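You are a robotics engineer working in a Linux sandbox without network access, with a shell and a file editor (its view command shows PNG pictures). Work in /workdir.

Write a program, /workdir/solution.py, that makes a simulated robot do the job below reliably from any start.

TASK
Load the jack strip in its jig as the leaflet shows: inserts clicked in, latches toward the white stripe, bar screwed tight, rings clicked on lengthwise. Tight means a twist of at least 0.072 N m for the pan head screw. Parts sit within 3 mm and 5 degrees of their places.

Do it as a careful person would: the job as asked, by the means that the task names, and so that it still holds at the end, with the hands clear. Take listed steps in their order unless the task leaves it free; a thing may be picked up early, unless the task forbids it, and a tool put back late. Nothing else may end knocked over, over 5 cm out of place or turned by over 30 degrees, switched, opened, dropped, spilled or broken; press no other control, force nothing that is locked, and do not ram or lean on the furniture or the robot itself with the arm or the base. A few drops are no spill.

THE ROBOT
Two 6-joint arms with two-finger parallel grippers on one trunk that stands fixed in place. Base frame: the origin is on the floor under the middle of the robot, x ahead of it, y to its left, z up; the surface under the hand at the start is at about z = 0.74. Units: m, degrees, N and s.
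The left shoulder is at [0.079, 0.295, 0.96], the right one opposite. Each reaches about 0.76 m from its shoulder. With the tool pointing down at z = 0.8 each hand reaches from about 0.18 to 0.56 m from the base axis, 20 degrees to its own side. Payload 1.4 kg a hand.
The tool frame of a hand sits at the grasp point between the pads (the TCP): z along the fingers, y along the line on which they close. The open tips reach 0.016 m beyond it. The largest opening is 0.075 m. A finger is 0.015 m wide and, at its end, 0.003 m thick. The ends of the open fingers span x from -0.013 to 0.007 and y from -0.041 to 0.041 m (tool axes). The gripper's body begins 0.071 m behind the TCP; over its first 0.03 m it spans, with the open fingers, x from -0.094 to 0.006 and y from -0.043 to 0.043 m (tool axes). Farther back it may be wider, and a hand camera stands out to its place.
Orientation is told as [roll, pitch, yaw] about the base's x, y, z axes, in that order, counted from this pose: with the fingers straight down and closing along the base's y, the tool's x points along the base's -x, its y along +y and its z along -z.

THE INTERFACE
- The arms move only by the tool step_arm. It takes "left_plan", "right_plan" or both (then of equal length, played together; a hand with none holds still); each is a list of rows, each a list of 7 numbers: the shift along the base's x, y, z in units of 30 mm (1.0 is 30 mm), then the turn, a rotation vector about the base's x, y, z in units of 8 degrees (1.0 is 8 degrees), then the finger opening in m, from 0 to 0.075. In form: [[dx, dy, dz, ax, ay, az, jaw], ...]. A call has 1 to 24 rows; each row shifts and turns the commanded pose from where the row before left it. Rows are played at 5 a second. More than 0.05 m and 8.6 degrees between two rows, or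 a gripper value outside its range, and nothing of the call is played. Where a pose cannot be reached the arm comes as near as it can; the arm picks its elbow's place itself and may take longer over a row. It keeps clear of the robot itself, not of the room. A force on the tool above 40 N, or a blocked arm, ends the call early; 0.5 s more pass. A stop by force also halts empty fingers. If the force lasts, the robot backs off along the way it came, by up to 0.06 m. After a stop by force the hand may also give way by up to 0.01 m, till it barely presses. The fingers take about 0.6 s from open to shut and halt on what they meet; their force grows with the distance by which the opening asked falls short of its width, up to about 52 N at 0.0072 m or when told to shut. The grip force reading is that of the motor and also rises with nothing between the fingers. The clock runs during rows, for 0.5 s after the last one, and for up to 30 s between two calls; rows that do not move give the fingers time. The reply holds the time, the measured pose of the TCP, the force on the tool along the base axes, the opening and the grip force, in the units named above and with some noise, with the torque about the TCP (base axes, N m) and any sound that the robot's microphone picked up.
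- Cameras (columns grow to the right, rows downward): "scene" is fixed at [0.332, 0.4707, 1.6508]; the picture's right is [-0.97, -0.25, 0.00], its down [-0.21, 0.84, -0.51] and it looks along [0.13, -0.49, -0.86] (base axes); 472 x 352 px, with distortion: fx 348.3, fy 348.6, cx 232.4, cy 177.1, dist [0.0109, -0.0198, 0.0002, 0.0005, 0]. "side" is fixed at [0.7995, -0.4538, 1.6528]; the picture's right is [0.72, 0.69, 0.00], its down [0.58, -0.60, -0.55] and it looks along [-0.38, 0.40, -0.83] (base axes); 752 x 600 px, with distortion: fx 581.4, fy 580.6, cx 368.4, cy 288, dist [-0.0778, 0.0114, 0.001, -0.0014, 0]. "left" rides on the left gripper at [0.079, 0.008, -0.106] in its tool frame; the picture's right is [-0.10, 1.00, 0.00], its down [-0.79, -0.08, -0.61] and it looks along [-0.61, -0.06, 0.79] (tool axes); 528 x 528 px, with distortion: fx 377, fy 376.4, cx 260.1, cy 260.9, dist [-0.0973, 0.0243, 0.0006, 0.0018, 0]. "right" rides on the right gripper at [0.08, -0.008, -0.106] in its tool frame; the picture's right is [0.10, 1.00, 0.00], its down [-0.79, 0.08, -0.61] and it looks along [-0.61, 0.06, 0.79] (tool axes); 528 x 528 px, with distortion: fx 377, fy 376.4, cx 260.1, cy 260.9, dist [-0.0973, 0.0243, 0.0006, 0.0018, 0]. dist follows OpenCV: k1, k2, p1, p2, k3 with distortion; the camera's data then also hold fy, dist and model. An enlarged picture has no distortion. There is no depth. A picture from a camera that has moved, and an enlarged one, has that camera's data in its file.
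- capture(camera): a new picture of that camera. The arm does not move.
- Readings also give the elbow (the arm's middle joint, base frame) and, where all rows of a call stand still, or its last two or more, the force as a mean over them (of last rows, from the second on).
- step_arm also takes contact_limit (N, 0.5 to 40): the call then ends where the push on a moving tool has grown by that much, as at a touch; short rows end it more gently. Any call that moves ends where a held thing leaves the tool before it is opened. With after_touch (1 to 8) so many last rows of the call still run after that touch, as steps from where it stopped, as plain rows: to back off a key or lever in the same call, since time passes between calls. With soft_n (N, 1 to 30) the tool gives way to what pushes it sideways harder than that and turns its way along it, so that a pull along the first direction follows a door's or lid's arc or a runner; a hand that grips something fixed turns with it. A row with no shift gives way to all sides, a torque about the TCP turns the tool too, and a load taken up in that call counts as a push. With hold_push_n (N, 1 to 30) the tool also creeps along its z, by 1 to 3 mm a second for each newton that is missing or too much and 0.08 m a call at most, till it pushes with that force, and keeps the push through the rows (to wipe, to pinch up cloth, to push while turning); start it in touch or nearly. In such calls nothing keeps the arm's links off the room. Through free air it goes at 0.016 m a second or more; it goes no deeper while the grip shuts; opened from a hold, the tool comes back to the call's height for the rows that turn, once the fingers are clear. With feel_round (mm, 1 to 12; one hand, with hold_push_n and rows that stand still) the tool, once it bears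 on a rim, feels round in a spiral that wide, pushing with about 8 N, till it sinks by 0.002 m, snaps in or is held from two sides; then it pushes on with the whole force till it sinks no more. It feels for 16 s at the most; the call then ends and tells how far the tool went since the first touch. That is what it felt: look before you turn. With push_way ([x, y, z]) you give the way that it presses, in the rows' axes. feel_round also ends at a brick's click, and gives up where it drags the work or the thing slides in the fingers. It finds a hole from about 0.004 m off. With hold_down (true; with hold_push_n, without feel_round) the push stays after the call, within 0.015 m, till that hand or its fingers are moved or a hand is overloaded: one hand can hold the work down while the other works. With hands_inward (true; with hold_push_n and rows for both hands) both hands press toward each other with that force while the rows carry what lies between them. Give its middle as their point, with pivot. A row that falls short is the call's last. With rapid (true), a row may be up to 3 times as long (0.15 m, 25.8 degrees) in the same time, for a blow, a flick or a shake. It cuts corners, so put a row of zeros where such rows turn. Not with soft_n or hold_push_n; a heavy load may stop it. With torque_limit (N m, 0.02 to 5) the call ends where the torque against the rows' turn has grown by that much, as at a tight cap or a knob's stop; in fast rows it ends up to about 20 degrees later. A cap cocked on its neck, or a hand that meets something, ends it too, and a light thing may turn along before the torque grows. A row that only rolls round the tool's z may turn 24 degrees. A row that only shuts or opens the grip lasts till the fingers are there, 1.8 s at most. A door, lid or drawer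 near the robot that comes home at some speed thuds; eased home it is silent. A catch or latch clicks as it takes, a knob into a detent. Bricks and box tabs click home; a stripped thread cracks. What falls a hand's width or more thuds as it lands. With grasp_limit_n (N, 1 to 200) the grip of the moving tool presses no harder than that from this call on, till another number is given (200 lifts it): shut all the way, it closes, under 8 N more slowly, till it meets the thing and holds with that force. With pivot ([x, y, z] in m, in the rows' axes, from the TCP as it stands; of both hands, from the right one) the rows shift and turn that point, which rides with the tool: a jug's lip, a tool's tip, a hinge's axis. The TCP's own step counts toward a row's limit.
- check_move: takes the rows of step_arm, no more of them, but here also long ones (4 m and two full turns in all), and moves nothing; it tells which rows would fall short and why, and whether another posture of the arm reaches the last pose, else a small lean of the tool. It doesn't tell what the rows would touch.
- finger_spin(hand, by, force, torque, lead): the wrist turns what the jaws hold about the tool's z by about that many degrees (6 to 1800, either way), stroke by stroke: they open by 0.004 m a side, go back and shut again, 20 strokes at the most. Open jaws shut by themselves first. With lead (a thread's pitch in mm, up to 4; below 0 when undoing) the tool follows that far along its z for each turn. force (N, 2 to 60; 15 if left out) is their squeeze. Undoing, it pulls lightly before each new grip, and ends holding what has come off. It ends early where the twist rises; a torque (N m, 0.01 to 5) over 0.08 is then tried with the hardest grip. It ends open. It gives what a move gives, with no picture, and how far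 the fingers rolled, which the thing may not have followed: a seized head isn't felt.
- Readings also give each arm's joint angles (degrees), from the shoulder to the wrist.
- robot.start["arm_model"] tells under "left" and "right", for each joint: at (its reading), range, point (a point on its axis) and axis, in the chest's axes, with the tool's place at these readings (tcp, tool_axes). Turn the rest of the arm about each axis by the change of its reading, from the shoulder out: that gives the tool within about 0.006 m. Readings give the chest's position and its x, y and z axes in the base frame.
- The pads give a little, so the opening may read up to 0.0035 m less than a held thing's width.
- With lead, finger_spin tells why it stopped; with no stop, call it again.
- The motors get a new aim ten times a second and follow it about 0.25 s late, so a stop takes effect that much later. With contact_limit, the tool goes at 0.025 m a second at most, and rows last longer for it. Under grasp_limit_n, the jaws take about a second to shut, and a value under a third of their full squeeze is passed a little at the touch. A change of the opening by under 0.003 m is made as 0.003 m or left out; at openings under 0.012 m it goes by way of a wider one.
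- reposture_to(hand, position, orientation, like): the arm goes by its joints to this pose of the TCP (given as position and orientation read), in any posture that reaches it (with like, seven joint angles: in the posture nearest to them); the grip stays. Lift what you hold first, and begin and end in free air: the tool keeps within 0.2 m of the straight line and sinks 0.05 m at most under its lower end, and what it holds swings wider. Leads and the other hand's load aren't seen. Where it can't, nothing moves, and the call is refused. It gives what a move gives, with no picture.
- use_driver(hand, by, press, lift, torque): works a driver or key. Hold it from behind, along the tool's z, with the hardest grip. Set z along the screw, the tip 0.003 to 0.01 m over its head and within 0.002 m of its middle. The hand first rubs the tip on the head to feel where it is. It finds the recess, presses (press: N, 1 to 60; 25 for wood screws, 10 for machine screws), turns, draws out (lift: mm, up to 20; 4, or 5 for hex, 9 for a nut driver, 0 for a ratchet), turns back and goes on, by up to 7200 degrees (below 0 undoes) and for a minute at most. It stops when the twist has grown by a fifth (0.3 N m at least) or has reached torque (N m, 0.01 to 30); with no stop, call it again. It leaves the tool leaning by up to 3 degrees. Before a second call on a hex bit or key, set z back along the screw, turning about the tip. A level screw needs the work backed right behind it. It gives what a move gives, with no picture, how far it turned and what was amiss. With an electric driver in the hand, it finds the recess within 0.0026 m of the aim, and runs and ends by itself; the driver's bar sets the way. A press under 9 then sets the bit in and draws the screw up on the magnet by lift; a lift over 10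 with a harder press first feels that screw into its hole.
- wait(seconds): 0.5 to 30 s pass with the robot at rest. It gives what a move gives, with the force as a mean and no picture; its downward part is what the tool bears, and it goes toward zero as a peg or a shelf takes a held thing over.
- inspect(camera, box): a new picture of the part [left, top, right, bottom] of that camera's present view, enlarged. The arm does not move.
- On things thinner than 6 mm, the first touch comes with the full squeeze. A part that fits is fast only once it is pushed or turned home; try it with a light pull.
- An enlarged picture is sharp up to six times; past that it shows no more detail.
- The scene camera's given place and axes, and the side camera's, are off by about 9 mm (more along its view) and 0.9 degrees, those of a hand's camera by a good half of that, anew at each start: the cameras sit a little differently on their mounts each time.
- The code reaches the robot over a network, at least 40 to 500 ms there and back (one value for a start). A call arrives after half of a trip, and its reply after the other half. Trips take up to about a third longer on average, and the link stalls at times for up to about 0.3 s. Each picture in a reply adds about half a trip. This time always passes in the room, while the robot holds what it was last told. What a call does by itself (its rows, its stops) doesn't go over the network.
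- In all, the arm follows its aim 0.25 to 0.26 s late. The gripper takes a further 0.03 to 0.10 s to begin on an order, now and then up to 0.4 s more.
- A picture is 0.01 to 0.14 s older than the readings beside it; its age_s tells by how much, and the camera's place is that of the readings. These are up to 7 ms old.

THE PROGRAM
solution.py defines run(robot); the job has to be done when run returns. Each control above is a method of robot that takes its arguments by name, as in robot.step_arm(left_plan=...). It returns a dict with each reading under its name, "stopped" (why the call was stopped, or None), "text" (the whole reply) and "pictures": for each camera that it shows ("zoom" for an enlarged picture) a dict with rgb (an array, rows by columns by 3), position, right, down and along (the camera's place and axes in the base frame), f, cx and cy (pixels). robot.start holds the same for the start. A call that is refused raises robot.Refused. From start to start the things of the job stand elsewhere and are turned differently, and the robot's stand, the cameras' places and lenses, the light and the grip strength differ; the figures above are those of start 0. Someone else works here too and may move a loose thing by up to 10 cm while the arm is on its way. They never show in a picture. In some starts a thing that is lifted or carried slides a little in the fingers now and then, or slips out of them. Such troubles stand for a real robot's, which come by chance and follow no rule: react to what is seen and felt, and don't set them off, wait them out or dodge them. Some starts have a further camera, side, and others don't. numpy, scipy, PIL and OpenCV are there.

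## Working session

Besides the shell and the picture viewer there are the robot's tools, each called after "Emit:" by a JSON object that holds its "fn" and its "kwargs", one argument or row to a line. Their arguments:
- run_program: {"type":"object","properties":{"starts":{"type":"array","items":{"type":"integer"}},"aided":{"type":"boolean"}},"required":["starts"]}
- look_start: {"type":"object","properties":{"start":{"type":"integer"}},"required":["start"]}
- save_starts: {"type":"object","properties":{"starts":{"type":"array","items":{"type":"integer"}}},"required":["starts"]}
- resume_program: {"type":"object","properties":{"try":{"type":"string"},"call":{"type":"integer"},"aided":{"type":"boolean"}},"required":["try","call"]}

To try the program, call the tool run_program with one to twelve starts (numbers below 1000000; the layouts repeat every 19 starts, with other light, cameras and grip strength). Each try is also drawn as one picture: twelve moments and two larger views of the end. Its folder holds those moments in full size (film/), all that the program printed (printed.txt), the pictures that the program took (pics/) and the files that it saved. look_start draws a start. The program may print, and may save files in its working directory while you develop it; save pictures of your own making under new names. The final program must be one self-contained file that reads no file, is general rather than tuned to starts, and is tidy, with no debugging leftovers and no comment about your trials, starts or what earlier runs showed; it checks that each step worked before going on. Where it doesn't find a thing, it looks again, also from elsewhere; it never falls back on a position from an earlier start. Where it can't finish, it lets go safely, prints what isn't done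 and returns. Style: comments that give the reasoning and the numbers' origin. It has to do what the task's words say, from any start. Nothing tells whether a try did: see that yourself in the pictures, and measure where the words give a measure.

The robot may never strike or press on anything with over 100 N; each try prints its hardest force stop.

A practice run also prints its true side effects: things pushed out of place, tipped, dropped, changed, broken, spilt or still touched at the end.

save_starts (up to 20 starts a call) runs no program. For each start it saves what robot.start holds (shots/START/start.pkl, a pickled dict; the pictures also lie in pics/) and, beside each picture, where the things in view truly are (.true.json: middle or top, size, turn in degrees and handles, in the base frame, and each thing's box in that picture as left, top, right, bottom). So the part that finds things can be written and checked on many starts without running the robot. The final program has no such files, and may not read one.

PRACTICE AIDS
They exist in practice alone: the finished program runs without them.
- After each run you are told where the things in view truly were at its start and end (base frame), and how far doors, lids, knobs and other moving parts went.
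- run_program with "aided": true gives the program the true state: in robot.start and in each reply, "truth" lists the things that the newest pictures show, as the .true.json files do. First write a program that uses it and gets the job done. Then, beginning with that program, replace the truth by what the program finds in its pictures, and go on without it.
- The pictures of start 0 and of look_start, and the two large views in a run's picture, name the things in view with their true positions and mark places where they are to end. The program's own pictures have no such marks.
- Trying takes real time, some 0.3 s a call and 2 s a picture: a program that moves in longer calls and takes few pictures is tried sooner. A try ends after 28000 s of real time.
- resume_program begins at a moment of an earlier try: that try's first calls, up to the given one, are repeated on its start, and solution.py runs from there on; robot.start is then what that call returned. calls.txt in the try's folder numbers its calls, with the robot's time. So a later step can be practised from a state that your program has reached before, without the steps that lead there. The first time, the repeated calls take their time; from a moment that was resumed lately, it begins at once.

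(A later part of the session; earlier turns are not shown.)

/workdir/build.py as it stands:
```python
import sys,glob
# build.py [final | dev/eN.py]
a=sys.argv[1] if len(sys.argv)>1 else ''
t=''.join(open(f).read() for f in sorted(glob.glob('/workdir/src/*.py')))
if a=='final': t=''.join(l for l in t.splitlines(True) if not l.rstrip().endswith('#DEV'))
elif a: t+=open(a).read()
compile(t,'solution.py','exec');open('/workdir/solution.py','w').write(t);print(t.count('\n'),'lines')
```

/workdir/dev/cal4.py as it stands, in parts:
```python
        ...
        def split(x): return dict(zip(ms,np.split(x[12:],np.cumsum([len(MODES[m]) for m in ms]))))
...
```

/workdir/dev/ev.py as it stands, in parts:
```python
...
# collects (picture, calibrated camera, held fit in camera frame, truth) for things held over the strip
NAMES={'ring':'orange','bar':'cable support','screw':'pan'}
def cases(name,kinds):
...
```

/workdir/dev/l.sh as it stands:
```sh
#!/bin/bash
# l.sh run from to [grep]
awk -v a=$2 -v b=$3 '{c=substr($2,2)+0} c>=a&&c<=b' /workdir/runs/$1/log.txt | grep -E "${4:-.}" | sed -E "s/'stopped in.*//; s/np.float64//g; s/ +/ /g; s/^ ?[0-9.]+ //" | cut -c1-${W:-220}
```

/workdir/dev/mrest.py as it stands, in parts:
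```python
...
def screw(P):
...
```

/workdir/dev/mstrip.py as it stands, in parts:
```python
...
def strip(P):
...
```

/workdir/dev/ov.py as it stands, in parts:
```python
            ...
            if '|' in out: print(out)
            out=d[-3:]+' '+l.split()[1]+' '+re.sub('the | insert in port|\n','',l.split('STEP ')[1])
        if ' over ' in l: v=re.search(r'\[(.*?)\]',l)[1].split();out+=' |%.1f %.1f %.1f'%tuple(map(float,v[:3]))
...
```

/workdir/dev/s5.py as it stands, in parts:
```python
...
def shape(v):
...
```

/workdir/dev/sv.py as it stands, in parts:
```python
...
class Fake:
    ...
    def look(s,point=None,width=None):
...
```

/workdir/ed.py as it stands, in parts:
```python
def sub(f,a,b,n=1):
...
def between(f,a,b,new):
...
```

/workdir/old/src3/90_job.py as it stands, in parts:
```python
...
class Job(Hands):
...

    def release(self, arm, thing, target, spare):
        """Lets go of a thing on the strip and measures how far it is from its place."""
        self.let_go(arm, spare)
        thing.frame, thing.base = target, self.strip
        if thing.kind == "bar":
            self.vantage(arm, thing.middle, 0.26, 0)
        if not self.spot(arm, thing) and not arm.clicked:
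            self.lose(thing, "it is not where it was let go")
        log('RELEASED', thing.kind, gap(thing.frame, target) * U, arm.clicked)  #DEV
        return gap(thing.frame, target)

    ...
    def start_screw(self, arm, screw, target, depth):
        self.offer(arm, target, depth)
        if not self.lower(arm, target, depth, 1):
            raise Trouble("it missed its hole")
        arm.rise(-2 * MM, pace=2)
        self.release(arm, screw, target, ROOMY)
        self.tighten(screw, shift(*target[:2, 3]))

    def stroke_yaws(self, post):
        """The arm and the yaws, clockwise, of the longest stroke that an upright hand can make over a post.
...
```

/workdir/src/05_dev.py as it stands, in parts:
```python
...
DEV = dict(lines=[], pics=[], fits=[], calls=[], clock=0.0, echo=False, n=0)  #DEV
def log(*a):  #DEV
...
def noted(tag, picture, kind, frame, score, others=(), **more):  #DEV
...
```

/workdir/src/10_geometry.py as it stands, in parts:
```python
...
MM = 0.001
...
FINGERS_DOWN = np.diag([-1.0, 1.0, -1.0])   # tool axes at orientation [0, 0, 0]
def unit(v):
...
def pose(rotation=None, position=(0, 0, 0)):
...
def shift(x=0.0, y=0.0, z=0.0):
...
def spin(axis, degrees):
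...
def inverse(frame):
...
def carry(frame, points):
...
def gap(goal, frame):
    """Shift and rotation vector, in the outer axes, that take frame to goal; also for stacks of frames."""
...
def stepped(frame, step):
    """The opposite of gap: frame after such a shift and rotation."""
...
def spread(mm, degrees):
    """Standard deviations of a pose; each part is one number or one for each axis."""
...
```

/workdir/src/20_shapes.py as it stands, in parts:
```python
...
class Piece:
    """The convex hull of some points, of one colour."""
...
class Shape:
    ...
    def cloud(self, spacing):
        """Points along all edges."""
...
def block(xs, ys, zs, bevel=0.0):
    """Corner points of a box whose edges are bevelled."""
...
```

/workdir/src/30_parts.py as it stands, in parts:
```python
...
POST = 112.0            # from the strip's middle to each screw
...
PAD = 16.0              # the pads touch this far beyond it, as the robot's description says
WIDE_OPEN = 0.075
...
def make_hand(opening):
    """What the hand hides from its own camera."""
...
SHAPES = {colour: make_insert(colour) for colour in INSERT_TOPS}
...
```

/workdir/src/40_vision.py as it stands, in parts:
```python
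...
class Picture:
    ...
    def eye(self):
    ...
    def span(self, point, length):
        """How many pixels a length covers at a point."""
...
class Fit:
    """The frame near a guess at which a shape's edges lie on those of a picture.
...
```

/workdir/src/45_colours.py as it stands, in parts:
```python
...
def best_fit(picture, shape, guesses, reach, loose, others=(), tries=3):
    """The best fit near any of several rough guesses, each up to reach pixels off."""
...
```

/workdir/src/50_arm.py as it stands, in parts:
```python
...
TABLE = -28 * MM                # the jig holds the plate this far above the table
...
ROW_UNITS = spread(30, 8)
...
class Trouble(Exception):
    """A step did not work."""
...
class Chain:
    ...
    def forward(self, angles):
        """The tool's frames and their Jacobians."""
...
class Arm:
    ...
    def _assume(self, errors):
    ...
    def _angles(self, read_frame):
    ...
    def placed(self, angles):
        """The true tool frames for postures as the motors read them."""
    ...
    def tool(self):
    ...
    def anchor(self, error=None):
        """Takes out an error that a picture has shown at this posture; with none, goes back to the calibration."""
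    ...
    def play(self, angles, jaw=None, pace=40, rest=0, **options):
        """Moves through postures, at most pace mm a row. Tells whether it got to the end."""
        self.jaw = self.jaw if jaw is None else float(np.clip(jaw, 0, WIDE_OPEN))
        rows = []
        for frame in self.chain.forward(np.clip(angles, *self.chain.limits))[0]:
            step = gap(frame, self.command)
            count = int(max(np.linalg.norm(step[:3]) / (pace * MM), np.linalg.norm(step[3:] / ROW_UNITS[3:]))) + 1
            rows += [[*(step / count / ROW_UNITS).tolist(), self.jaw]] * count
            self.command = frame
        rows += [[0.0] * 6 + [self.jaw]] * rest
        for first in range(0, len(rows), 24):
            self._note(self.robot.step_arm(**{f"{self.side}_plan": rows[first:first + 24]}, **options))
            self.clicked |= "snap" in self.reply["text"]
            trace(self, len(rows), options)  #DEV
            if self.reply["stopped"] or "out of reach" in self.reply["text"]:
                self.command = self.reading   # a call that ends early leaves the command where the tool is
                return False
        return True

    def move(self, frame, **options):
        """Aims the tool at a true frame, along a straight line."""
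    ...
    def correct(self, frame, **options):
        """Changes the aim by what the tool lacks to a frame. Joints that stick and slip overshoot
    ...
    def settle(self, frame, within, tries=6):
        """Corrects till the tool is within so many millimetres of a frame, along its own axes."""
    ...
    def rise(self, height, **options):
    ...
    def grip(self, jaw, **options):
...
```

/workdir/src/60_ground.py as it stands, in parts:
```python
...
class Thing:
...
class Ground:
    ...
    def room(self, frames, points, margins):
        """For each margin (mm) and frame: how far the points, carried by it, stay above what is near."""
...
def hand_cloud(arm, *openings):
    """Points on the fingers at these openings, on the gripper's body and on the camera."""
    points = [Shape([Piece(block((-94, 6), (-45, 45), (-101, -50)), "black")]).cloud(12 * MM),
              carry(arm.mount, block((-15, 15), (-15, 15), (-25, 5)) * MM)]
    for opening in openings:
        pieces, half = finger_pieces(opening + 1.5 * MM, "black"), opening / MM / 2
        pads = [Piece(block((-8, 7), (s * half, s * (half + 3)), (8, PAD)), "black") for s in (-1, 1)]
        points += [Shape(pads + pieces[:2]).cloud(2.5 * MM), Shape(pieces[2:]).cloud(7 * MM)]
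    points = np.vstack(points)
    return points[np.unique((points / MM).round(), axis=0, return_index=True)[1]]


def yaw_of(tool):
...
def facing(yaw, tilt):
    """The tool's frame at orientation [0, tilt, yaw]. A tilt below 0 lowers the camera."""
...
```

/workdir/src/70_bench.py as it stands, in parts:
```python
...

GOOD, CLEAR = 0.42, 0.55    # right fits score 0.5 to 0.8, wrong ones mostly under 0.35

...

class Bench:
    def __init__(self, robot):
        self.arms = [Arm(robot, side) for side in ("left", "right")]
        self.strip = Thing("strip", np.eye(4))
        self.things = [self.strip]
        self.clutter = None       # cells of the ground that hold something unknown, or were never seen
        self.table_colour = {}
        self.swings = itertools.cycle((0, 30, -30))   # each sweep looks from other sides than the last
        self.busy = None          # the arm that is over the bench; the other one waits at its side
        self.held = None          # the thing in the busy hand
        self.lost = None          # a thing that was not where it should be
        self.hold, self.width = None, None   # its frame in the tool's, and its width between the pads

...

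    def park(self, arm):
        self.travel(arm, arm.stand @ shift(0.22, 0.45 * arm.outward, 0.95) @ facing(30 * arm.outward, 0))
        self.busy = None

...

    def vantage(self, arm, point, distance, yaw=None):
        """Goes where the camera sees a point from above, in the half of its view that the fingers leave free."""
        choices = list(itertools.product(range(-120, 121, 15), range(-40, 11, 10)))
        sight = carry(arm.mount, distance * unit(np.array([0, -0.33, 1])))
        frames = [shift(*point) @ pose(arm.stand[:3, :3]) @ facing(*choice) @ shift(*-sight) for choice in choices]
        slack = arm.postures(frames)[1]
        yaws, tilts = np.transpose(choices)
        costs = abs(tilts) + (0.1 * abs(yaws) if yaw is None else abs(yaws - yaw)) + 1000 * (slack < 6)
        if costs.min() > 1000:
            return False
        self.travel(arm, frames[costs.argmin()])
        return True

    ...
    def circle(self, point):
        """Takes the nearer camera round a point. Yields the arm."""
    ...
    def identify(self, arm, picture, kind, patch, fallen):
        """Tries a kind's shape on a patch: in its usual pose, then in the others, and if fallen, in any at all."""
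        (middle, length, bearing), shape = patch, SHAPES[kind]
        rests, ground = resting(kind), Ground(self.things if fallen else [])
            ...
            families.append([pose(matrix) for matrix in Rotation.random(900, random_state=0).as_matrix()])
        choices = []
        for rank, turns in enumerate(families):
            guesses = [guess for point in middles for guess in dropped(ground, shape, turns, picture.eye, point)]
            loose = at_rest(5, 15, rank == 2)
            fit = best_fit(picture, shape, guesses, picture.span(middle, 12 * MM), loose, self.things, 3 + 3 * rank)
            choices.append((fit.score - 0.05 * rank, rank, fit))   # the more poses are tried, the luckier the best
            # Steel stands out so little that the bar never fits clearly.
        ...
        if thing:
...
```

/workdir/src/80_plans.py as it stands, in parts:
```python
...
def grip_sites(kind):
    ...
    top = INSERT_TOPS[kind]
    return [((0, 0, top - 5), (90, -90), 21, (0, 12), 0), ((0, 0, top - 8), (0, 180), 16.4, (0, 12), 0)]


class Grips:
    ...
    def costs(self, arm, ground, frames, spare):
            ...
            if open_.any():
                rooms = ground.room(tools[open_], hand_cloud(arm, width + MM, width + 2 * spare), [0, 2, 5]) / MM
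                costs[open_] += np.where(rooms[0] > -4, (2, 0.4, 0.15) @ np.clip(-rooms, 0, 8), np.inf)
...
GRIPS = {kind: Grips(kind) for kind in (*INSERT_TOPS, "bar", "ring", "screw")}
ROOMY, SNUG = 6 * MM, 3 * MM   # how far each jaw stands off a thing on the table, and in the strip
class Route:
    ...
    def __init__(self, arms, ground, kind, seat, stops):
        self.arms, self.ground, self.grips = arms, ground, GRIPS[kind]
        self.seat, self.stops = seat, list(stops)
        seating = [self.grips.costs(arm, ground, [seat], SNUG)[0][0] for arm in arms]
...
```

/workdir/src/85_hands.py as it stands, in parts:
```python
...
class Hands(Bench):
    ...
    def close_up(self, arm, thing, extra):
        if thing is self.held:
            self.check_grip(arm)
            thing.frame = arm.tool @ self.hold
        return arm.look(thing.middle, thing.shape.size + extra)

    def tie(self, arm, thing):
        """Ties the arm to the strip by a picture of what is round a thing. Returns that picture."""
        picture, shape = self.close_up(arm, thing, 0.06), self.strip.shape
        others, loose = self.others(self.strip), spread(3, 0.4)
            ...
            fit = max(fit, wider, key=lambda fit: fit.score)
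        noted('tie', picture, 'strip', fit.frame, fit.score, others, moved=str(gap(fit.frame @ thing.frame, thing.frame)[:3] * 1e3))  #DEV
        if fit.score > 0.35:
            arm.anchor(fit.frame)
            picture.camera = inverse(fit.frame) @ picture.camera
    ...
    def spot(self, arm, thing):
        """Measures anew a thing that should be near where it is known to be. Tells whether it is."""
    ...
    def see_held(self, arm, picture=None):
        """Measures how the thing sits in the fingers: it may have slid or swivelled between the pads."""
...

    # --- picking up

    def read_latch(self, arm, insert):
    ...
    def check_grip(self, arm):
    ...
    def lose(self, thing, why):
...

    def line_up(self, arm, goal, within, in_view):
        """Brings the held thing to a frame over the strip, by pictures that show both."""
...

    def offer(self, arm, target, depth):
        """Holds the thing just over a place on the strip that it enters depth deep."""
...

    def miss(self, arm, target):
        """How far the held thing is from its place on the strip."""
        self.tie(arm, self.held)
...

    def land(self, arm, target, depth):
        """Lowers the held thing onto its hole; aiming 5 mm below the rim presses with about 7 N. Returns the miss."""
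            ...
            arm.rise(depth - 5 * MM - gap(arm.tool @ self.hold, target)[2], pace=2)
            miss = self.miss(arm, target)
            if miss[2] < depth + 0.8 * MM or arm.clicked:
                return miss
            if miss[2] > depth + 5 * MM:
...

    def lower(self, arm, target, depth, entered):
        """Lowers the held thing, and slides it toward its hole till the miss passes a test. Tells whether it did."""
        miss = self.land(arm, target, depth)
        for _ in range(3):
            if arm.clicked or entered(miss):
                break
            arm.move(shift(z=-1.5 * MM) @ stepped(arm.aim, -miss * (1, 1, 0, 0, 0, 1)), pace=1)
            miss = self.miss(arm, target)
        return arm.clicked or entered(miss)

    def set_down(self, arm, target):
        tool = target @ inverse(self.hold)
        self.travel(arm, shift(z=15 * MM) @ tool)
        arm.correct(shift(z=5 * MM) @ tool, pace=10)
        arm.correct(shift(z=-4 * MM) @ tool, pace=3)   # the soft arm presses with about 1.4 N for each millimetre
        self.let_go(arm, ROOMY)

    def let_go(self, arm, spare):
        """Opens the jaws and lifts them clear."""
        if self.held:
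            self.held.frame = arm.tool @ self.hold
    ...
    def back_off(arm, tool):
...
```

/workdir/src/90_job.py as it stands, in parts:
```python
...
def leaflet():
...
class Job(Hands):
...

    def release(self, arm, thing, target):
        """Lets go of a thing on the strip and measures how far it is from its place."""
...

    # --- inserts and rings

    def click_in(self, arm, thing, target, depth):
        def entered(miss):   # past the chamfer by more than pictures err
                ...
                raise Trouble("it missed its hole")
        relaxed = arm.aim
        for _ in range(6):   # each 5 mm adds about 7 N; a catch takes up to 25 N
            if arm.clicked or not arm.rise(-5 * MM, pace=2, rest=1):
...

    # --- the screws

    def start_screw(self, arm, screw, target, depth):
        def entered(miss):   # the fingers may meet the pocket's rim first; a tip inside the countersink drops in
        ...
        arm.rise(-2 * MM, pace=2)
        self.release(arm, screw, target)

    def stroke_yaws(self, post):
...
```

```bash
cd /workdir/dev; for a in "594 603" "672 683"; do set -- $a; W=140 ./l.sh 019_start38 $1 $2 | grep -vE "travel|TRUE (blue|red|yel|green|white|pan|ora)" | sed -E 's/ T \[.*jaw/ jaw/; s/cable support //' ; done; python3 ov.py '019*' | grep -iE "insert" | grep -vE "t(39|41) " | sed -E 's/ insert in port//' | awk -F'|' '{n=NF-1; c[n]++} END{for(k in c) print k, c[k]}'; python3 ov.py '019*' | grep -iE "FEEL" | grep -vE "t(39|41) |ring" | cut -c1-150 | head -30
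```

```text
c594 TRUE bar [0.504, 0.0, 0.81] -90.00 1
c594 mv l 2 [ 0.1 6.6 54.4] lag [-0.5 0.8 0.9 0.1 0.1 -0.2] F [ 9.8 -4.9 3. ] jaw 15.40 52.00 
c595 fit tie p343 strip [ 0.3 0.4 -0.1 0. -0. 0.1] 0.68 [ 0.27 0.4 -0.08]
c595 over [ 0.53 -0. 0.56 -0.18 -0.27 -0.09]
c596 TRUE bar [0.504, 0.0, 0.81] -90.00 2
c596 mv l 2 [-0.4 6.1 53.8] lag [-0.9 0.7 3.2 0. -0. -0.2] F [ 7.1 -2.7 6.2] jaw 15.40 51.80 
c597 TRUE bar [0.504, 0.0, 0.81] -90.00 0
c597 mv l 3 [-0.4 6.1 54.1] lag [-0.9 0.7 3.5 0. -0. -0.2] F [ 2.3 -1.2 1.3] jaw 28.40 0.10 
c598 mv l 1 [-0.5 6.1 54.1] lag [-0.9 0.7 0.8 0. 0.1 -0.2] F [ 1.2 -0.8 0.3] jaw 28.40 0.00 
c599 mv l 3 [-0.5 6. 75. ] lag [-0.9 0.6 -2. 0. 0.1 -0.2] F [-1.2 0.1 -2.9] jaw 28.40 0.10 
c600 mv l 0 [-0.7 6.2 74. ] lag [-0.2 0.2 -1. 0.1 0.1 -0. ] F [ 5.3 -4. 0.4] jaw 28.40 0.10 reset 
c601 mv l 23 [-48.7 3.1 174.2] lag [ 0.9 -0.2 -0.8 -0.1 0.1 -0.5] F [ 5.9 -4.4 1.3] jaw 28.40 0.10 
c602 fit tie p345 strip [-0.8 -0.7 0.7 -0.1 -0. -0.2] 0.71 [-0.84 -0.62 0.67]
c602 fit spot p346 bar [-0.8 1. 35.8 -0.6 -0.3 -0.6] 0.50 [-0.85 0.97 0.48 -0.64 -0.31 -0.58]
c602 RELEASED bar [-0.85 0.97 0.48 -0.64 -0.31 -0.58] False
c602 TROUBLE an end is not down in its pocket
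c602 STEP the bar 2
c603 mv l 3 [-47.8 3.3 173.5] lag [ 0.8 -0.2 -0.8 -0.1 0.1 -0.5] F [ 5.2 -3.6 1.4] jaw 28.40 0.10 
c672 TRUE bar [0.504, -0.002, 0.813] -90.00 1
c672 fit tie p382 strip [-0.3 -0.3 0.8 0. -0.1 0. ] 0.65 [-0.29 -0.3 0.79]
c672 over [ 1.16 1.09 2.23 0.37 -1.03 -0.05]
c673 TRUE bar [0.504, -0.002, 0.812] -90.00 1
c673 mv r 3 [ 2. -6.9 54.5] lag [ 1.2 0.8 1.7 -0.2 -0. 0.7] F [8.6 5. 3.4] jaw 15.40 51.90 
c674 fit tie p384 strip [ 0.2 0. -0.3 -0. 0.1 -0. ] 0.66 [ 0.22 0.03 -0.32]
c674 over [ 1.07 0.97 1.08 0.52 -1.34 -0.06]
c675 mv r 2 [ 1.8 -7.1 54.3] lag [ 1.2 0.6 4.2 -0.2 -0.1 0.6] F [8. 4.2 5.6] jaw 15.40 52.50 
c676 mv r 3 [ 1.6 -6.9 54.7] lag [ 1. 0.8 4.6 -0.2 -0. 0.7] F [1.1 0. 0.2] jaw 28.40 0.10 
c677 mv r 1 [-0.3 -8.4 51.4] lag [-0.9 -0.6 -1.4 -0.4 0.3 0.7] F [6.1 3.5 0.6] jaw 28.40 0.10 
c678 mv r 4 [ 2.3 -6.8 79.1] lag [ 0.7 0.4 -0.6 -0.3 0.1 0.8] F [-3.4 -2.4 -0.9] jaw 28.40 0.00 
c679 mv r 0 [ 2.7 -6.6 79.3] lag [0.4 0.2 0.2 0. 0. 0. ] F [-4.4 -3. -1.3] jaw 28.40 0.20 reset 
c680 mv r 23 [-55.4 0.9 168.7] lag [-0.7 -0.1 -2.7 -0. 0.3 0.5] F [6.7 5.7 1.4] jaw 28.40 0.00 
c681 fit tie p386 strip [-0.4 1.1 1.2 -0.1 -0. -0. ] 0.67 [-0.44 1.16 1.23]
c681 fit spot p387 bar [ 0.4 -2.7 36.5 0.1 -0.3 0.9] 0.48 [ 0.37 -2.74 1.16 0.12 -0.27 0.92]
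c681 RELEASED bar [ 0.37 -2.74 1.16 0.12 -0.27 0.92] False
c681 TROUBLE an end is not down in its pocket
c681 STEP the bar 3
c682 mv r 3 [-55. -0.6 167.5] lag [-0.8 -0.1 -2.6 -0. 0.3 0.5] F [5. 4.1 2. ] jaw 28.40 0.10 
c683 mv r 3 [-54.9 -0.8 167. ] lag [-0.7 -0.3 -3.2 -0. 0.4 0.5] F [-0.6 -0.7 0.2] jaw 35.40 0.00 
t35 c139 blue 7 0 |-0.2 0.0 7.8 |-0.2 0.1 6.3 |-0.2 0.1 6.3 |-0.2 0.1 6.3 FEEL SNAP
t35 c184 red 6 0 |0.1 0.5 8.8 |-0.9 0.8 7.1 |-0.9 0.8 7.1 |-0.9 0.8 7.1 |-0.9 0.7 7.1 FEEL SNAP
t35 c249 yellow 2 0 |0.2 0.3 6.6 |0.2 0.3 6.4 |0.2 0.3 5.9 |0.3 0.2 5.5 FEEL |0.3 0.2 1.7 SNAP
t36 c80 blue 1 0 |-1.2 0.7 7.8 |-1.2 0.7 7.8 |-1.2 0.8 7.8 |-1.1 0.8 7.7 FEEL SNAP
t36 c110 blue 4 0 |0.3 -0.1 7.8 |0.3 -0.1 5.9 |0.3 -0.1 5.9 |0.3 -0.1 5.9 FEEL SNAP
t36 c144 blue 7 0 |-0.1 -0.1 6.3 |-0.1 -0.1 5.9 |-0.1 -0.1 5.6 |-0.0 -0.1 5.6 FEEL SNAP
t36 c176 red 6 0 |0.1 0.5 6.6 |0.1 0.5 6.5 |0.1 0.5 6.5 |0.1 0.5 5.4 FEEL SNAP
t36 c221 yellow 2 0 |0.4 0.0 6.6 |0.4 -0.0 5.8 |0.4 -0.0 5.7 |0.4 -0.0 5.4 FEEL |0.4 -0.1 3.3 SNAP
t37 c80 blue 1 0 |0.4 0.3 6.8 |0.4 0.3 6.4 |0.4 0.3 6.4 |0.4 0.3 6.2 FEEL |0.5 0.3 3.9 SNAP
t37 c127 blue 4 0 |-1.1 1.0 7.5 |-1.1 1.0 7.5 |-1.1 1.0 7.4 |-1.0 1.0 7.4 FEEL SNAP
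t37 c240 yellow 2 0 |1.4 1.0 8.0 |1.4 1.0 8.0 |1.4 1.0 8.0 |1.4 1.1 8.0 FEEL |0.2 1.9 8.2 !it missed its hole
t37 c274 yellow 2 1 |0.2 -1.3 6.8 |0.2 -1.3 6.6 |0.2 -1.3 6.2 |0.2 -1.4 5.6 FEEL SNAP
t37 c359 green 5 0 |0.4 0.4 7.3 |0.4 0.4 7.3 |0.4 0.4 7.2 |0.4 0.4 7.2 FEEL |0.2 0.1 7.4 !it missed its hole
t37 c394 green 5 1 |-0.7 0.4 7.8 |-0.7 0.3 7.8 |-0.6 0.3 7.7 |-0.6 0.3 7.6 FEEL |-0.3 0.4 7.7 !it missed its hole
t37 c425 green 5 2 |0.5 0.6 7.5 |0.5 0.6 7.4 |0.5 0.6 7.4 |0.5 0.6 7.4 FEEL |0.5 0.3 7.5 !it missed its hole
t38 c81 blue 1 0 |-0.0 -0.3 6.9 |-0.0 -0.3 6.0 |0.0 -0.3 5.4 |0.0 -0.3 5.3 FEEL SNAP
t38 c132 blue 4 0 |0.1 -0.1 6.4 |0.1 -0.0 6.0 |0.2 -0.0 5.6 |0.2 -0.0 5.0 FEEL |0.2 -0.0 1.7 SNAP
t38 c168 blue 7 0 |0.2 -0.1 5.8 |0.2 -0.1 5.6 |0.2 -0.1 5.6 |0.2 -0.1 5.0 FEEL |0.3 -0.1 2.2 SNAP
t38 c203 red 6 0 |-0.0 0.6 6.5 |0.0 0.6 6.4 |-0.0 0.6 6.4 |-0.0 0.6 6.1 FEEL |-0.0 0.6 1.9 SNAP
t38 c324 green 5 0 |-0.3 0.3 7.7 |-0.3 0.3 7.6 |-0.2 0.2 7.6 |-0.2 0.2 7.5 FEEL SNAP
t38 c448 white 8 1 |-0.8 -0.3 8.7 |1.0 -1.0 6.8 |1.0 -0.9 6.8 |1.0 -0.9 6.8 |1.0 -0.9 6.8 FEEL SNAP
t40 c82 blue 1 0 |-0.1 -0.4 5.8 |-0.0 -0.4 5.6 |-0.0 -0.4 5.4 |-0.0 -0.4 5.3 FEEL |0.2 -0.4 1.7 SNAP
t40 c138 blue 4 0 |-1.6 1.4 8.2 |-1.5 1.4 8.1 |-1.5 1.4 8.1 |-1.5 1.4 8.1 FEEL SNAP
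t40 c218 red 6 0 |-0.1 0.1 6.8 |-0.1 0.0 6.8 |-0.1 0.0 6.6 |-0.0 0.0 6.6 FEEL |0.1 0.2 3.1 SNAP
t40 c267 yellow 2 0 |0.3 -0.0 5.7 |0.3 -0.0 5.4 |0.3 -0.0 5.4 |0.3 -0.0 5.3 FEEL |0.3 -0.0 1.7 SNAP
t40 c329 yellow 9 0 |0.0 -0.1 5.5 |0.0 -0.1 5.5 |0.0 -0.1 5.5 |0.0 -0.1 5.5 FEEL |0.1 -0.1 1.5 SNAP
t40 c371 green 5 0 |-0.3 0.5 7.0 |-0.3 0.5 7.0 |-0.3 0.5 7.0 |-0.3 0.4 6.9 FEEL |-0.1 0.0 1.2 SNAP
t42 c83 blue 1 0 |-0.0 -0.4 6.7 |-0.0 -0.5 6.4 |0.0 -0.4 5.8 |0.0 -0.5 5.7 FEEL |0.1 -0.4 1.8 SNAP
t42 c155 blue 7 0 |0.2 -0.1 6.2 |0.2 -0.1 5.1 |0.2 -0.1 5.1 |0.2 -0.1 5.0 FEEL SNAP
t42 c189 red 6 0 |0.1 0.8 6.6 |0.1 0.8 6.5 |0.1 0.9 5.3 |0.1 0.8 5.2 FEEL SNAP
```

```bash
cd /workdir; cat > e.py <<'E'
from ed import *
# joint rate
sub('50','''        rows = []
        for frame in self.chain.forward(np.clip(angles, *self.chain.limits))[0]:
            step = gap(frame, self.command)
            count = int(max(np.linalg.norm(step[:3]) / (pace * MM), np.linalg.norm(step[3:] / ROW_UNITS[3:]))) + 1
''','''        rows, angles = [], np.clip(angles, *self.chain.limits)
        # A stretched arm swings its elbow far for a short step, and then shakes: a degree counts as 5 mm.
        swings = np.degrees(abs(np.diff(angles, axis=0, prepend=[self._angles(self.command)]))[:, :3].max(1))
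        for frame, swing in zip(self.chain.forward(angles)[0], swings):
            step = gap(frame, self.command)
            length = max(np.linalg.norm(step[:3]) / MM, 5 * swing)
            count = int(max(length / pace, np.linalg.norm(step[3:] / ROW_UNITS[3:]))) + 1
''')
between('70','    def park(self, arm):','    def vantage(','''    def go(self, arm, goal=None, jaw=None):
        """Up, across by the joints (a straight line could leave the arm's reach), and down to a frame.
        With no frame, to the arm's waiting place at its side."""
        arm.anchor()
        if goal is None:
            goal = arm.stand @ shift(0.22, 0.45 * arm.outward, 0.95) @ facing(30 * arm.outward, 0)
        points, ground = hand_cloud(arm, arm.opening, arm.opening if jaw is None else jaw), self.ground()
        if self.held and arm is self.busy:
            points = np.vstack([points, carry(self.hold, self.held.shape.cloud(5 * MM))])
        corners = np.array([arm.aim, arm.aim, goal, goal])
        for height in corners[:, 2, 3].min() + np.arange(0, 0.2, 0.01):
            corners[1:3, 2, 3] = np.maximum(corners[1:3, 2, 3], height)
            postures = arm.postures(corners)[0]
            if ground.room(arm.placed(eased(*postures[1:3], 1)), points, [10]).min() > 10 * MM:
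                break
        log('travel', arm.side, 'height', height * 1e3)  #DEV
        way = np.vstack([eased(first, second, 5) for first, second in zip(postures, postures[1:])])
        if not arm.play(way, jaw=jaw, rest=1):
            raise Trouble(f"the {arm.side} arm was stopped on its way")

    def travel(self, arm, goal=None, jaw=None):
        """Makes an arm the busy one, with the other out of its way, and takes it to a frame."""
        if self.watcher:
            self.go(self.watcher)
            self.watcher = None
        if self.busy not in (None, arm):
            self.go(self.busy)
        self.busy = arm
        self.go(arm, goal, jaw)

    def park(self, arm):
        self.travel(arm)
        self.busy = None

    def watch(self, point):
        """Brings the idle hand's camera to bear on a point, its fingers 0.2 m from it. Returns that arm."""
        if not self.watcher:
            arm = self.watcher = self.arms[self.busy is self.arms[0]]
            sight = carry(arm.mount, 0.36 * unit(np.array([0, -0.12, 1])))
            self.go(arm, shift(*point) @ facing(-50 * arm.outward, -25) @ shift(*-sight), WIDE_OPEN)
        return self.watcher

''')
sub('70','''        self.held = None          # the thing in the busy hand
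''','''        self.watcher = None       # the other arm, while it has come out to look on
        self.held = None          # the thing in the busy hand
''')
sub('70','''class Bench:
''','''def eased(first, second, degrees):
    """Postures from one to another, on average so many degrees apart, that start and end slowly."""
    count = int(np.degrees(abs(second - first).max()) / degrees) + 2
    return first + np.outer(1 - np.cos(np.linspace(0, np.pi, count + 1)[1:]), second - first) / 2


class Bench:
''')
# heel
sub('60','''        pads = [Piece(block((-8, 7), (s * half, s * (half + 3)), (8, PAD)), "black") for s in (-1, 1)]
''','''        # Behind its pad a finger has a heel that touches things sooner than its looks suggest.
        pads = [Piece(block(xs, (s * half, s * (half + 3.5)), zs), "black")
                for xs, zs in (((-8, 7), (10.5, PAD)), ((-16, 7), (2, 10.5))) for s in (-1, 1)]
''')
sub('80','hand_cloud(arm, width + MM, width + 2 * spare)','hand_cloud(arm, width - MM, width + 2 * spare)')
sub('80','''    return [((0, 0, top - 5), (90, -90), 21, (0, 12), 0), ((0, 0, top - 8), (0, 180), 16.4, (0, 12), 0)]
''','''    return [((0, 0, top - 5), (90, -90), 21, (0, 12), 0), ((0, 0, top - 2.5), (90, -90), 21, (0, 12), 2.5),
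            ((0, 0, top - 8), (0, 180), 16.4, (0, 12), 0)]
''')
sub('80','''        self.arms, self.ground, self.grips = arms, ground, GRIPS[kind]
''','''        self.arms, self.ground, self.grips, self.shape = arms, ground, GRIPS[kind], SHAPES[kind]
''')
sub('80','''        choices = []
        for arm, onward in zip(self.arms, self.onward):
            costs, tools = self.grips.costs(arm, self.ground, [frame], ROOMY)
            costs = costs[0] + onward
            choices.append((costs.min(), arm, tools[0, costs.argmin()], self.grips.widths[costs.argmin()]))
''','''        # Far from the strip a thing may seem to lie some millimetres too low, and the table with it.
        sunk = shift(z=min(carry(frame, self.shape.points)[:, 2].min() - TABLE, 0))
        choices = []
        for arm, onward in zip(self.arms, self.onward):
            costs, tools = self.grips.costs(arm, self.ground, [inverse(sunk) @ frame], ROOMY)
            costs = costs[0] + onward
            choices.append((costs.min(), arm, sunk @ tools[0, costs.argmin()], self.grips.widths[costs.argmin()]))
''')
E
python3 e.py; cat ed.py; cd dev; python3 - <<'E'
import pickle,glob,collections
c=collections.Counter()
for d in glob.glob('/workdir/runs/019*'):
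    for n,k,r in pickle.load(open(d+'/dev.pkl','rb'))['calls']:
        for l in r['text'].split('\n'):
            if 'heard' in l: c[n,l[:60]]+=1
print(c)
E
```

```text
def sub(f,a,b,n=1):
    import glob
    f=glob.glob('/workdir/src/%s*'%f)[0] if len(f)<4 else f
    s=open(f).read();assert a in s,('missing',a);assert n!=1 or s.count(a)==1,('multiple',a);open(f,'w').write(s.replace(a,b))
def between(f,a,b,new):
    import glob
    f=glob.glob('/workdir/src/%s*'%f)[0]
    s=open(f).read();i=s.index(a);j=s.index(b,i+1) if b else len(s);open(f,'w').write(s[:i]+new+s[j:])
Counter({('step_arm', 'heard: snap'): 138})
```

```bash
cd /workdir; grep -c "def watch" src/70_bench.py; cat > e.py <<'E'
from ed import *
sub('85','''        if thing is self.held:
            self.check_grip(arm)
            thing.frame = arm.tool @ self.hold
        return arm.look(thing.middle, thing.shape.size + extra)
''','''        if thing is self.held:
            self.check_grip(self.busy)
            thing.frame = self.busy.tool @ self.hold
        picture = arm.look(thing.middle, thing.shape.size + extra)
        if arm is self.watcher:
            picture.blinds.append((make_hand(self.busy.opening), self.busy.tool))
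        return picture
''')
between('85','    def tie(self, arm, thing):',"        noted('tie'",'''    def tie(self, arm, thing, extra=0.06):
        """Ties the arm to the strip by a picture of what is round a thing. Returns that picture."""
        picture, shape = self.close_up(arm, thing, extra), self.strip.shape
        # The strip's play in its jig looks like a roll of a degree or more, so the calibration's roll is kept.
        others, loose = self.others(self.strip), spread(3, (0.3, 0.02, 0.3))
        fit = Fit(picture, shape, np.eye(4), loose, others, (24, 10, 4))
        if fit.score < CLEAR:
            wider = best_fit(picture, shape, [np.eye(4)], picture.span(thing.middle, 8 * MM), loose, others)
            fit = max(fit, wider, key=lambda fit: fit.score)
        # The long edges match anywhere along the strip, so the short ones get their chance further on.
        fit = max([fit] + [Fit(picture, shape, np.eye(4), loose, others, start=fit.frame @ shift(y=along * MM))
                           for along in (-7, -3, 3, 7)],
                  key=lambda fit: fit.score - 3 * abs(fit.frame[1, 3]))
''')
sub('85','''    # --- picking up
''','''    def side_view(self, thing):
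        """A hand's own camera looks along the bar and the rings, and so tells their place along the strip
        only to 3 mm. This is their fit in a picture by the other hand, which sees them from the side."""
        picture = self.tie(self.watch(thing.middle), thing, max(0.2 - thing.shape.size, 0.02))
        axes = np.kron(np.eye(2), spin(Z, yaw_of(self.busy.tool))[:3, :3])
        loose = axes @ np.diag(spread((3, 0.15, 2), (2, 1, 0.2)) ** 2) @ axes.T
        fit = max((Fit(picture, thing.shape, thing.frame, loose, self.others(thing), (12, 6, 3),
                       shift(y=along * MM) @ thing.frame) for along in (-6, -3, 0, 3, 6)), key=lambda fit: fit.score)
        noted('side', picture, thing.kind, fit.frame, fit.score, self.others(thing), moved=str(gap(fit.frame, thing.frame) * U))  #DEV
        return fit

    # --- picking up
''')
between('85','    def line_up(','    def offer(','''    def miss(self, arm, goal, in_view=False):
        """How far the held thing is from a frame over the strip. Where it is in view, its hold is measured anew."""
        picture = self.tie(arm, self.held)
        if in_view:
            self.see_held(arm, picture)
        if self.held.kind in ("bar", "ring"):
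            self.held.frame = arm.tool @ self.hold
            fit = self.side_view(self.held)
            if fit.score > FAINT:
                arm.anchor(shift(*gap(self.held.frame, fit.frame)[:3]))
                self.hold = inverse(arm.tool) @ fit.frame
        log('miss', gap(arm.tool @ self.hold, goal) * U)  #DEV
        return gap(arm.tool @ self.hold, goal)

    def line_up(self, arm, goal, within, in_view):
        """Brings the held thing to a frame over the strip."""
        for _ in range(6):
            if (abs(self.miss(arm, goal, in_view)) < within).all():
                break
            arm.correct(goal @ inverse(self.hold), pace=8)

''')
between('85','''    def miss(self, arm, target):
''','    def land(','')
sub('85','''        if fit.score > 0.35:
            arm.anchor(fit.frame)''','''        if fit.score > FAINT:
            arm.anchor(fit.frame)''')
sub('70','GOOD, CLEAR = 0.42, 0.55    #','FAINT, GOOD, CLEAR = 0.35, 0.42, 0.55    #')
sub('85','''            miss = self.miss(arm, target)
            if miss[2] < depth + 0.8 * MM or arm.clicked:''','''            miss = self.miss(arm, target)
            log('over', miss * U)  #DEV
            if miss[2] < depth + 0.8 * MM or arm.clicked:''')
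between('85','    def lower(','    def set_down(','''    def lower(self, arm, target, depth, entered):
        """Lowers the held thing, and works it toward its hole till the miss passes a test. Tells whether it did."""
        miss, nudges = self.land(arm, target, depth), 0
        for _ in range(7):
            if arm.clicked or entered(miss) or nudges == 3:
                break
            aim = stepped(arm.aim, -miss * (1, 1, 0, 0, 0, 1))
            # Beyond its hole's chamfer, friction holds a thing better than the soft arm can drag it: it has to hop.
            if not nudges and abs(miss[:2]).max() > (1.5 if self.held.kind == "bar" else 0.9) * MM:
                log('HOP')  #DEV
                up = shift(z=gap(arm.tool, arm.aim)[2] + 7 * MM)
                arm.play(arm.postures([up @ arm.aim, up @ aim, aim])[0], pace=2.5)
            else:
                arm.move(shift(z=-1.5 * MM) @ aim, pace=1)
                nudges += 1
            miss = self.miss(arm, target)
            log('over', miss * U)  #DEV
        return arm.clicked or entered(miss)

''')
between('90','    def release(','    # --- inserts and rings','''    def release(self, arm, thing, target, spare):
        self.let_go(arm, spare)
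        thing.frame, thing.base = target, self.strip

    def confirm(self, arm, thing):
        """Measures a thing that was let go on the strip, if need be from other sides too."""
        if not any(self.spot(viewer, thing) for viewer in itertools.chain([arm], self.circle(thing.middle))):
            self.lose(thing, "it is not where it was let go")

''')
between('90','        relaxed = arm.aim\n','    # --- the screws','''        self.push(arm, 6)
        self.release(arm, thing, target, SNUG)   # no trial pull: the strip would only come out of its jig
        if not arm.clicked:
            self.press_home(arm, thing)
        if not arm.clicked:
            self.confirm(arm, thing)
            log('RELEASED', thing.kind, gap(thing.frame, target) * U)  #DEV
            if gap(thing.frame, target)[2] > 0.8 * MM:   # short of its catch, a part stands 1.2 to 1.7 mm high
                raise Trouble("it did not click")

    @staticmethod
    def push(arm, steps):
        """Pushes down till something clicks. Each step adds about 5 N; a catch takes up to 25 N."""
        relaxed = arm.aim
        for _ in range(steps):
            if arm.clicked or not arm.rise(-5 * MM, pace=2, rest=1):
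                break
        arm.move(relaxed, pace=8)

    def press_home(self, arm, thing):
        """Presses on a thing's top with shut fingers. In their grip it may have jammed, or they sat on its neighbour."""
        log('PRESS')  #DEV
        top, rotation = carry(thing.frame, thing.shape.points[:, 2].max() * Z), arm.tool[:3, :3]
        # The more the hand leans, the nearer to the pads' lower edge they touch; from 15 degrees on, at that edge.
        touch = pose(rotation, top) @ shift(np.clip(27 * rotation[2, 0], -7, 7) * MM, 0, -PAD * MM)
        arm.correct(shift(z=10 * MM) @ touch, pace=5)
        arm.grip(0, rest=3)
        self.tie(arm, thing)
        arm.settle(shift(z=6 * MM) @ touch, 1.2)
        arm.rise(-6 * MM, pace=2)
        self.push(arm, 9)
        self.back_off(arm, touch)

    # --- the bar

    def lay_bar(self, arm, bar, target, depth):
        def down(miss):   # an end that lies on its pocket's rim or chamfer is 2.5 to 4 mm high
            return miss[2] + abs(miss[3]) * POST * MM < 2 * MM

        self.offer(arm, target, depth)
        if not self.lower(arm, target, depth, down):
            raise Trouble("it missed its pockets")
        arm.rise(-3 * MM, pace=2)
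        self.release(arm, bar, target, ROOMY)
        fit = self.side_view(bar)
        if fit.score > FAINT:
            bar.frame = fit.frame
        else:
            self.vantage(arm, bar.middle, 0.26, 0)
            self.confirm(arm, bar)
        log('RELEASED', 'bar', gap(bar.frame, target) * U)  #DEV
        if not down(gap(bar.frame, target)):
            raise Trouble("an end is not down in its pocket")
        bar.frame = target

''')
sub('90','''        self.release(arm, screw, target)
''','''        self.release(arm, screw, target, ROOMY)
        self.confirm(arm, screw)
        log('RELEASED', 'screw', gap(screw.frame, target) * U)  #DEV
''')
E
python3 e.py && python3 build.py && cd dev && cat > t8.py <<'E'
from w import *
# seat costs by port and arm, and the watcher's reach
D=pickle.load(open('/workdir/runs/019_start%s/dev.pkl'%sys.argv[1],'rb'))
class Rb: start=D['start']
import re
J=Job(Rb)
for arm in J.arms:
    l=[x for x in D['lines'] if 'calib '+arm.side in x][-1];v=np.array([float(x) for g in re.findall(r'\[([^\]]*)\]',l) for x in g.split()])
    arm._assume(np.r_[v[:6]/U,np.radians(v[6:12]),v[12:]/U])
    for p in ((0,0,.05),(0,.05,.07),(0,-.05,.07)):
        sight=carry(arm.mount,0.36*unit(np.array([0,-0.12,1])));f=shift(*p)@facing(-50*arm.outward,-25)@shift(*-sight);q,s=arm.postures([f]);print(arm.side,f[:3,3]*1e3,np.degrees(q[0]).round(),s)
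for st in leaflet():
    g=J.ground();G=GRIPS[st.kind];out=[]
    for arm in J.arms:
        c,t=G.costs(arm,g,[st.seat],SNUG);c=2*c[0]+G.dislikes;i=c.argmin()
        out.append('%s %.1f w%.0f z%.1f %s'%(arm.side[0],c[i],G.widths[i]*1e3,carry(G.frames[i],12*MM*Z)[2]*1e3,Rotation.from_matrix(t[0,i][:3,:3]@FINGERS_DOWN).as_euler('xyz',degrees=True).round()[1:]))
    print(st.name[4:].replace('insert in port ',''),*out,sep=' | ');J.things.append(Thing(st.kind,st.seat))
E
python3 t8.py 39; python3 t8.py 41 | tail -15
```

```text
1
2057 lines
left [-110.5   145.49  194.02] [ 22.  14.  94.  55.  79. -26.] [33.36]
left [-110.5   195.49  214.02] [ 14.  11.  93.  60.  76. -33.] [27.62]
left [-110.5    95.49  214.02] [ 29.  18.  84.  59.  82. -20.] [28.87]
right [-107.13 -144.19  190.47] [ 24.   9. 100.  47.  81. -21.] [41.28]
right [-107.13  -94.19  210.47] [ 31.  13.  90.  51.  83. -14.] [37.14]
right [-107.13 -194.19  210.47] [ 15.   5.  99.  53.  78. -29.] [35.26]
blue 1 | l 0.3 w21 z24.4 [-10. -90.] | r 7.3 w21 z24.4 [-35.  90.]
blue 4 | l 0.9 w16 z21.4 [-20.   0.] | r 1.0 w16 z21.4 [-20.   0.]
blue 7 | l 2.2 w16 z21.4 [-30.   0.] | r 0.5 w21 z24.4 [-15.  90.]
red 6 | l 8.6 w21 z26.9 [-30. -90.] | r 3.7 w21 z24.4 [-15.  90.]
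yellow 2 | l 2.9 w21 z24.4 [-15. -90.] | r 5.7 w21 z24.4 [-30.  90.]
yellow 9 | l 4.8 w16 z21.4 [-35.   0.] | r 0.1 w21 z24.4 [-5. 90.]
green 5 | l 5.9 w21 z26.5 [-25. -90.] | r 6.3 w21 z29.0 [-25.  90.]
green 10 | l 21.5 w21 z29.0 [-45. -90.] | r 2.4 w21 z26.5 [-15.  90.]
white 3 | l 3.8 w9 z28.5 [-20. -90.] | r 5.7 w9 z28.5 [-30.  90.]
white 8 | l 11.0 w9 z28.5 [-35. -90.] | r 3.3 w9 z28.5 [-15.  90.]
bar | l 2.4 w16 z7.0 [-30. -90.] | r 1.1 w16 z7.0 [-20.  90.]
left screw | l 1.1 w9 z10.8 [ 5. 90.] | r 7.2 w9 z12.6 [-35.  75.]
right screw | l 13.3 w9 z12.8 [-40. -60.] | r 1.0 w9 z11.1 [ 0. 90.]
left ring | l 1.5 w12 z28.2 [-25. -90.] | r 4.7 w12 z28.4 [-35.  90.]
right ring | l 8.8 w30 z22.0 [-35.  -0.] | r 0.5 w12 z28.1 [-15.  90.]
blue 1 | l 0.0 w21 z24.4 [  0. -90.] | r 11.8 w21 z24.4 [-35.  90.]
blue 4 | l 0.5 w21 z24.4 [-15. -90.] | r 1.4 w16 z21.4 [-25.   0.]
blue 7 | l 1.3 w16 z21.4 [-20.   0.] | r 0.5 w21 z24.4 [-15.  90.]
red 6 | l 8.4 w21 z26.9 [-30. -90.] | r 4.3 w21 z24.4 [-20.  90.]
yellow 2 | l 2.5 w21 z24.4 [ -5. -90.] | r 9.0 w21 z24.4 [-35.  90.]
yellow 9 | l 2.1 w16 z21.4 [-30.   0.] | r 0.1 w21 z24.4 [-5. 90.]
green 5 | l 3.3 w21 z26.5 [-20. -90.] | r 6.3 w21 z29.0 [-25.  90.]
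green 10 | l 10.1 w21 z26.5 [-35. -90.] | r 2.4 w21 z26.5 [-15.  90.]
white 3 | l 3.3 w9 z28.5 [-15. -90.] | r 6.7 w9 z28.5 [-30.  90.]
white 8 | l 5.6 w9 z28.5 [-30. -90.] | r 3.3 w9 z28.5 [-15.  90.]
bar | l 1.4 w16 z7.0 [-25. -90.] | r 1.4 w16 z7.0 [-25.  90.]
left screw | l 1.0 w9 z11.1 [  0. -90.] | r 10.3 w9 z12.6 [-35.  60.]
right screw | l 7.5 w9 z12.6 [-35. -60.] | r 1.0 w9 z11.1 [  0. -90.]
left ring | l 0.7 w12 z28.1 [-15. -90.] | r 7.1 w12 z28.4 [-35.  90.]
right ring | l 4.3 w12 z28.4 [-35. -90.] | r 0.6 w12 z28.1 [ 15. -90.]
```

```bash
cd /workdir; cat build.py; python3 - <<'E'
from ed import *
sub('70','its fingers 0.2 m from it','its fingers 0.25 m from it')
sub('70','0.36 * unit(np.array([0, -0.12, 1]))','0.4 * unit(np.array([0, -0.12, 1]))')
E
cat > dev/e20.py <<'E'
_leaflet = leaflet
def leaflet():
    return [s for s in _leaflet() if s.kind in ("bar", "ring") or "port 5" in s.name or "port 8" in s.name]
_push = Job.push
Job.push = staticmethod(lambda arm, steps: _push(arm, steps if steps > 6 else 1))
E
python3 build.py dev/e20.py; tail -12 solution.py
```

```text
import sys,glob
# build.py [final | dev/eN.py]
a=sys.argv[1] if len(sys.argv)>1 else ''
t=''.join(open(f).read() for f in sorted(glob.glob('/workdir/src/*.py')))
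if a=='final': t=''.join(l for l in t.splitlines(True) if not l.rstrip().endswith('#DEV'))
elif a: t+=open(a).read()
compile(t,'solution.py','exec');open('/workdir/solution.py','w').write(t);print(t.count('\n'),'lines')
2062 lines
            steps.pop(0)
    except Trouble as trouble:
        print(trouble)
    finally:
        job.stand_down()
        robot.save()  #DEV
    print("Not done: " + ", ".join(step.name for step in steps) if steps else "All done.")
_leaflet = leaflet
def leaflet():
    return [s for s in _leaflet() if s.kind in ("bar", "ring") or "port 5" in s.name or "port 8" in s.name]
_push = Job.push
Job.push = staticmethod(lambda arm, steps: _push(arm, steps if steps > 6 else 1))
```

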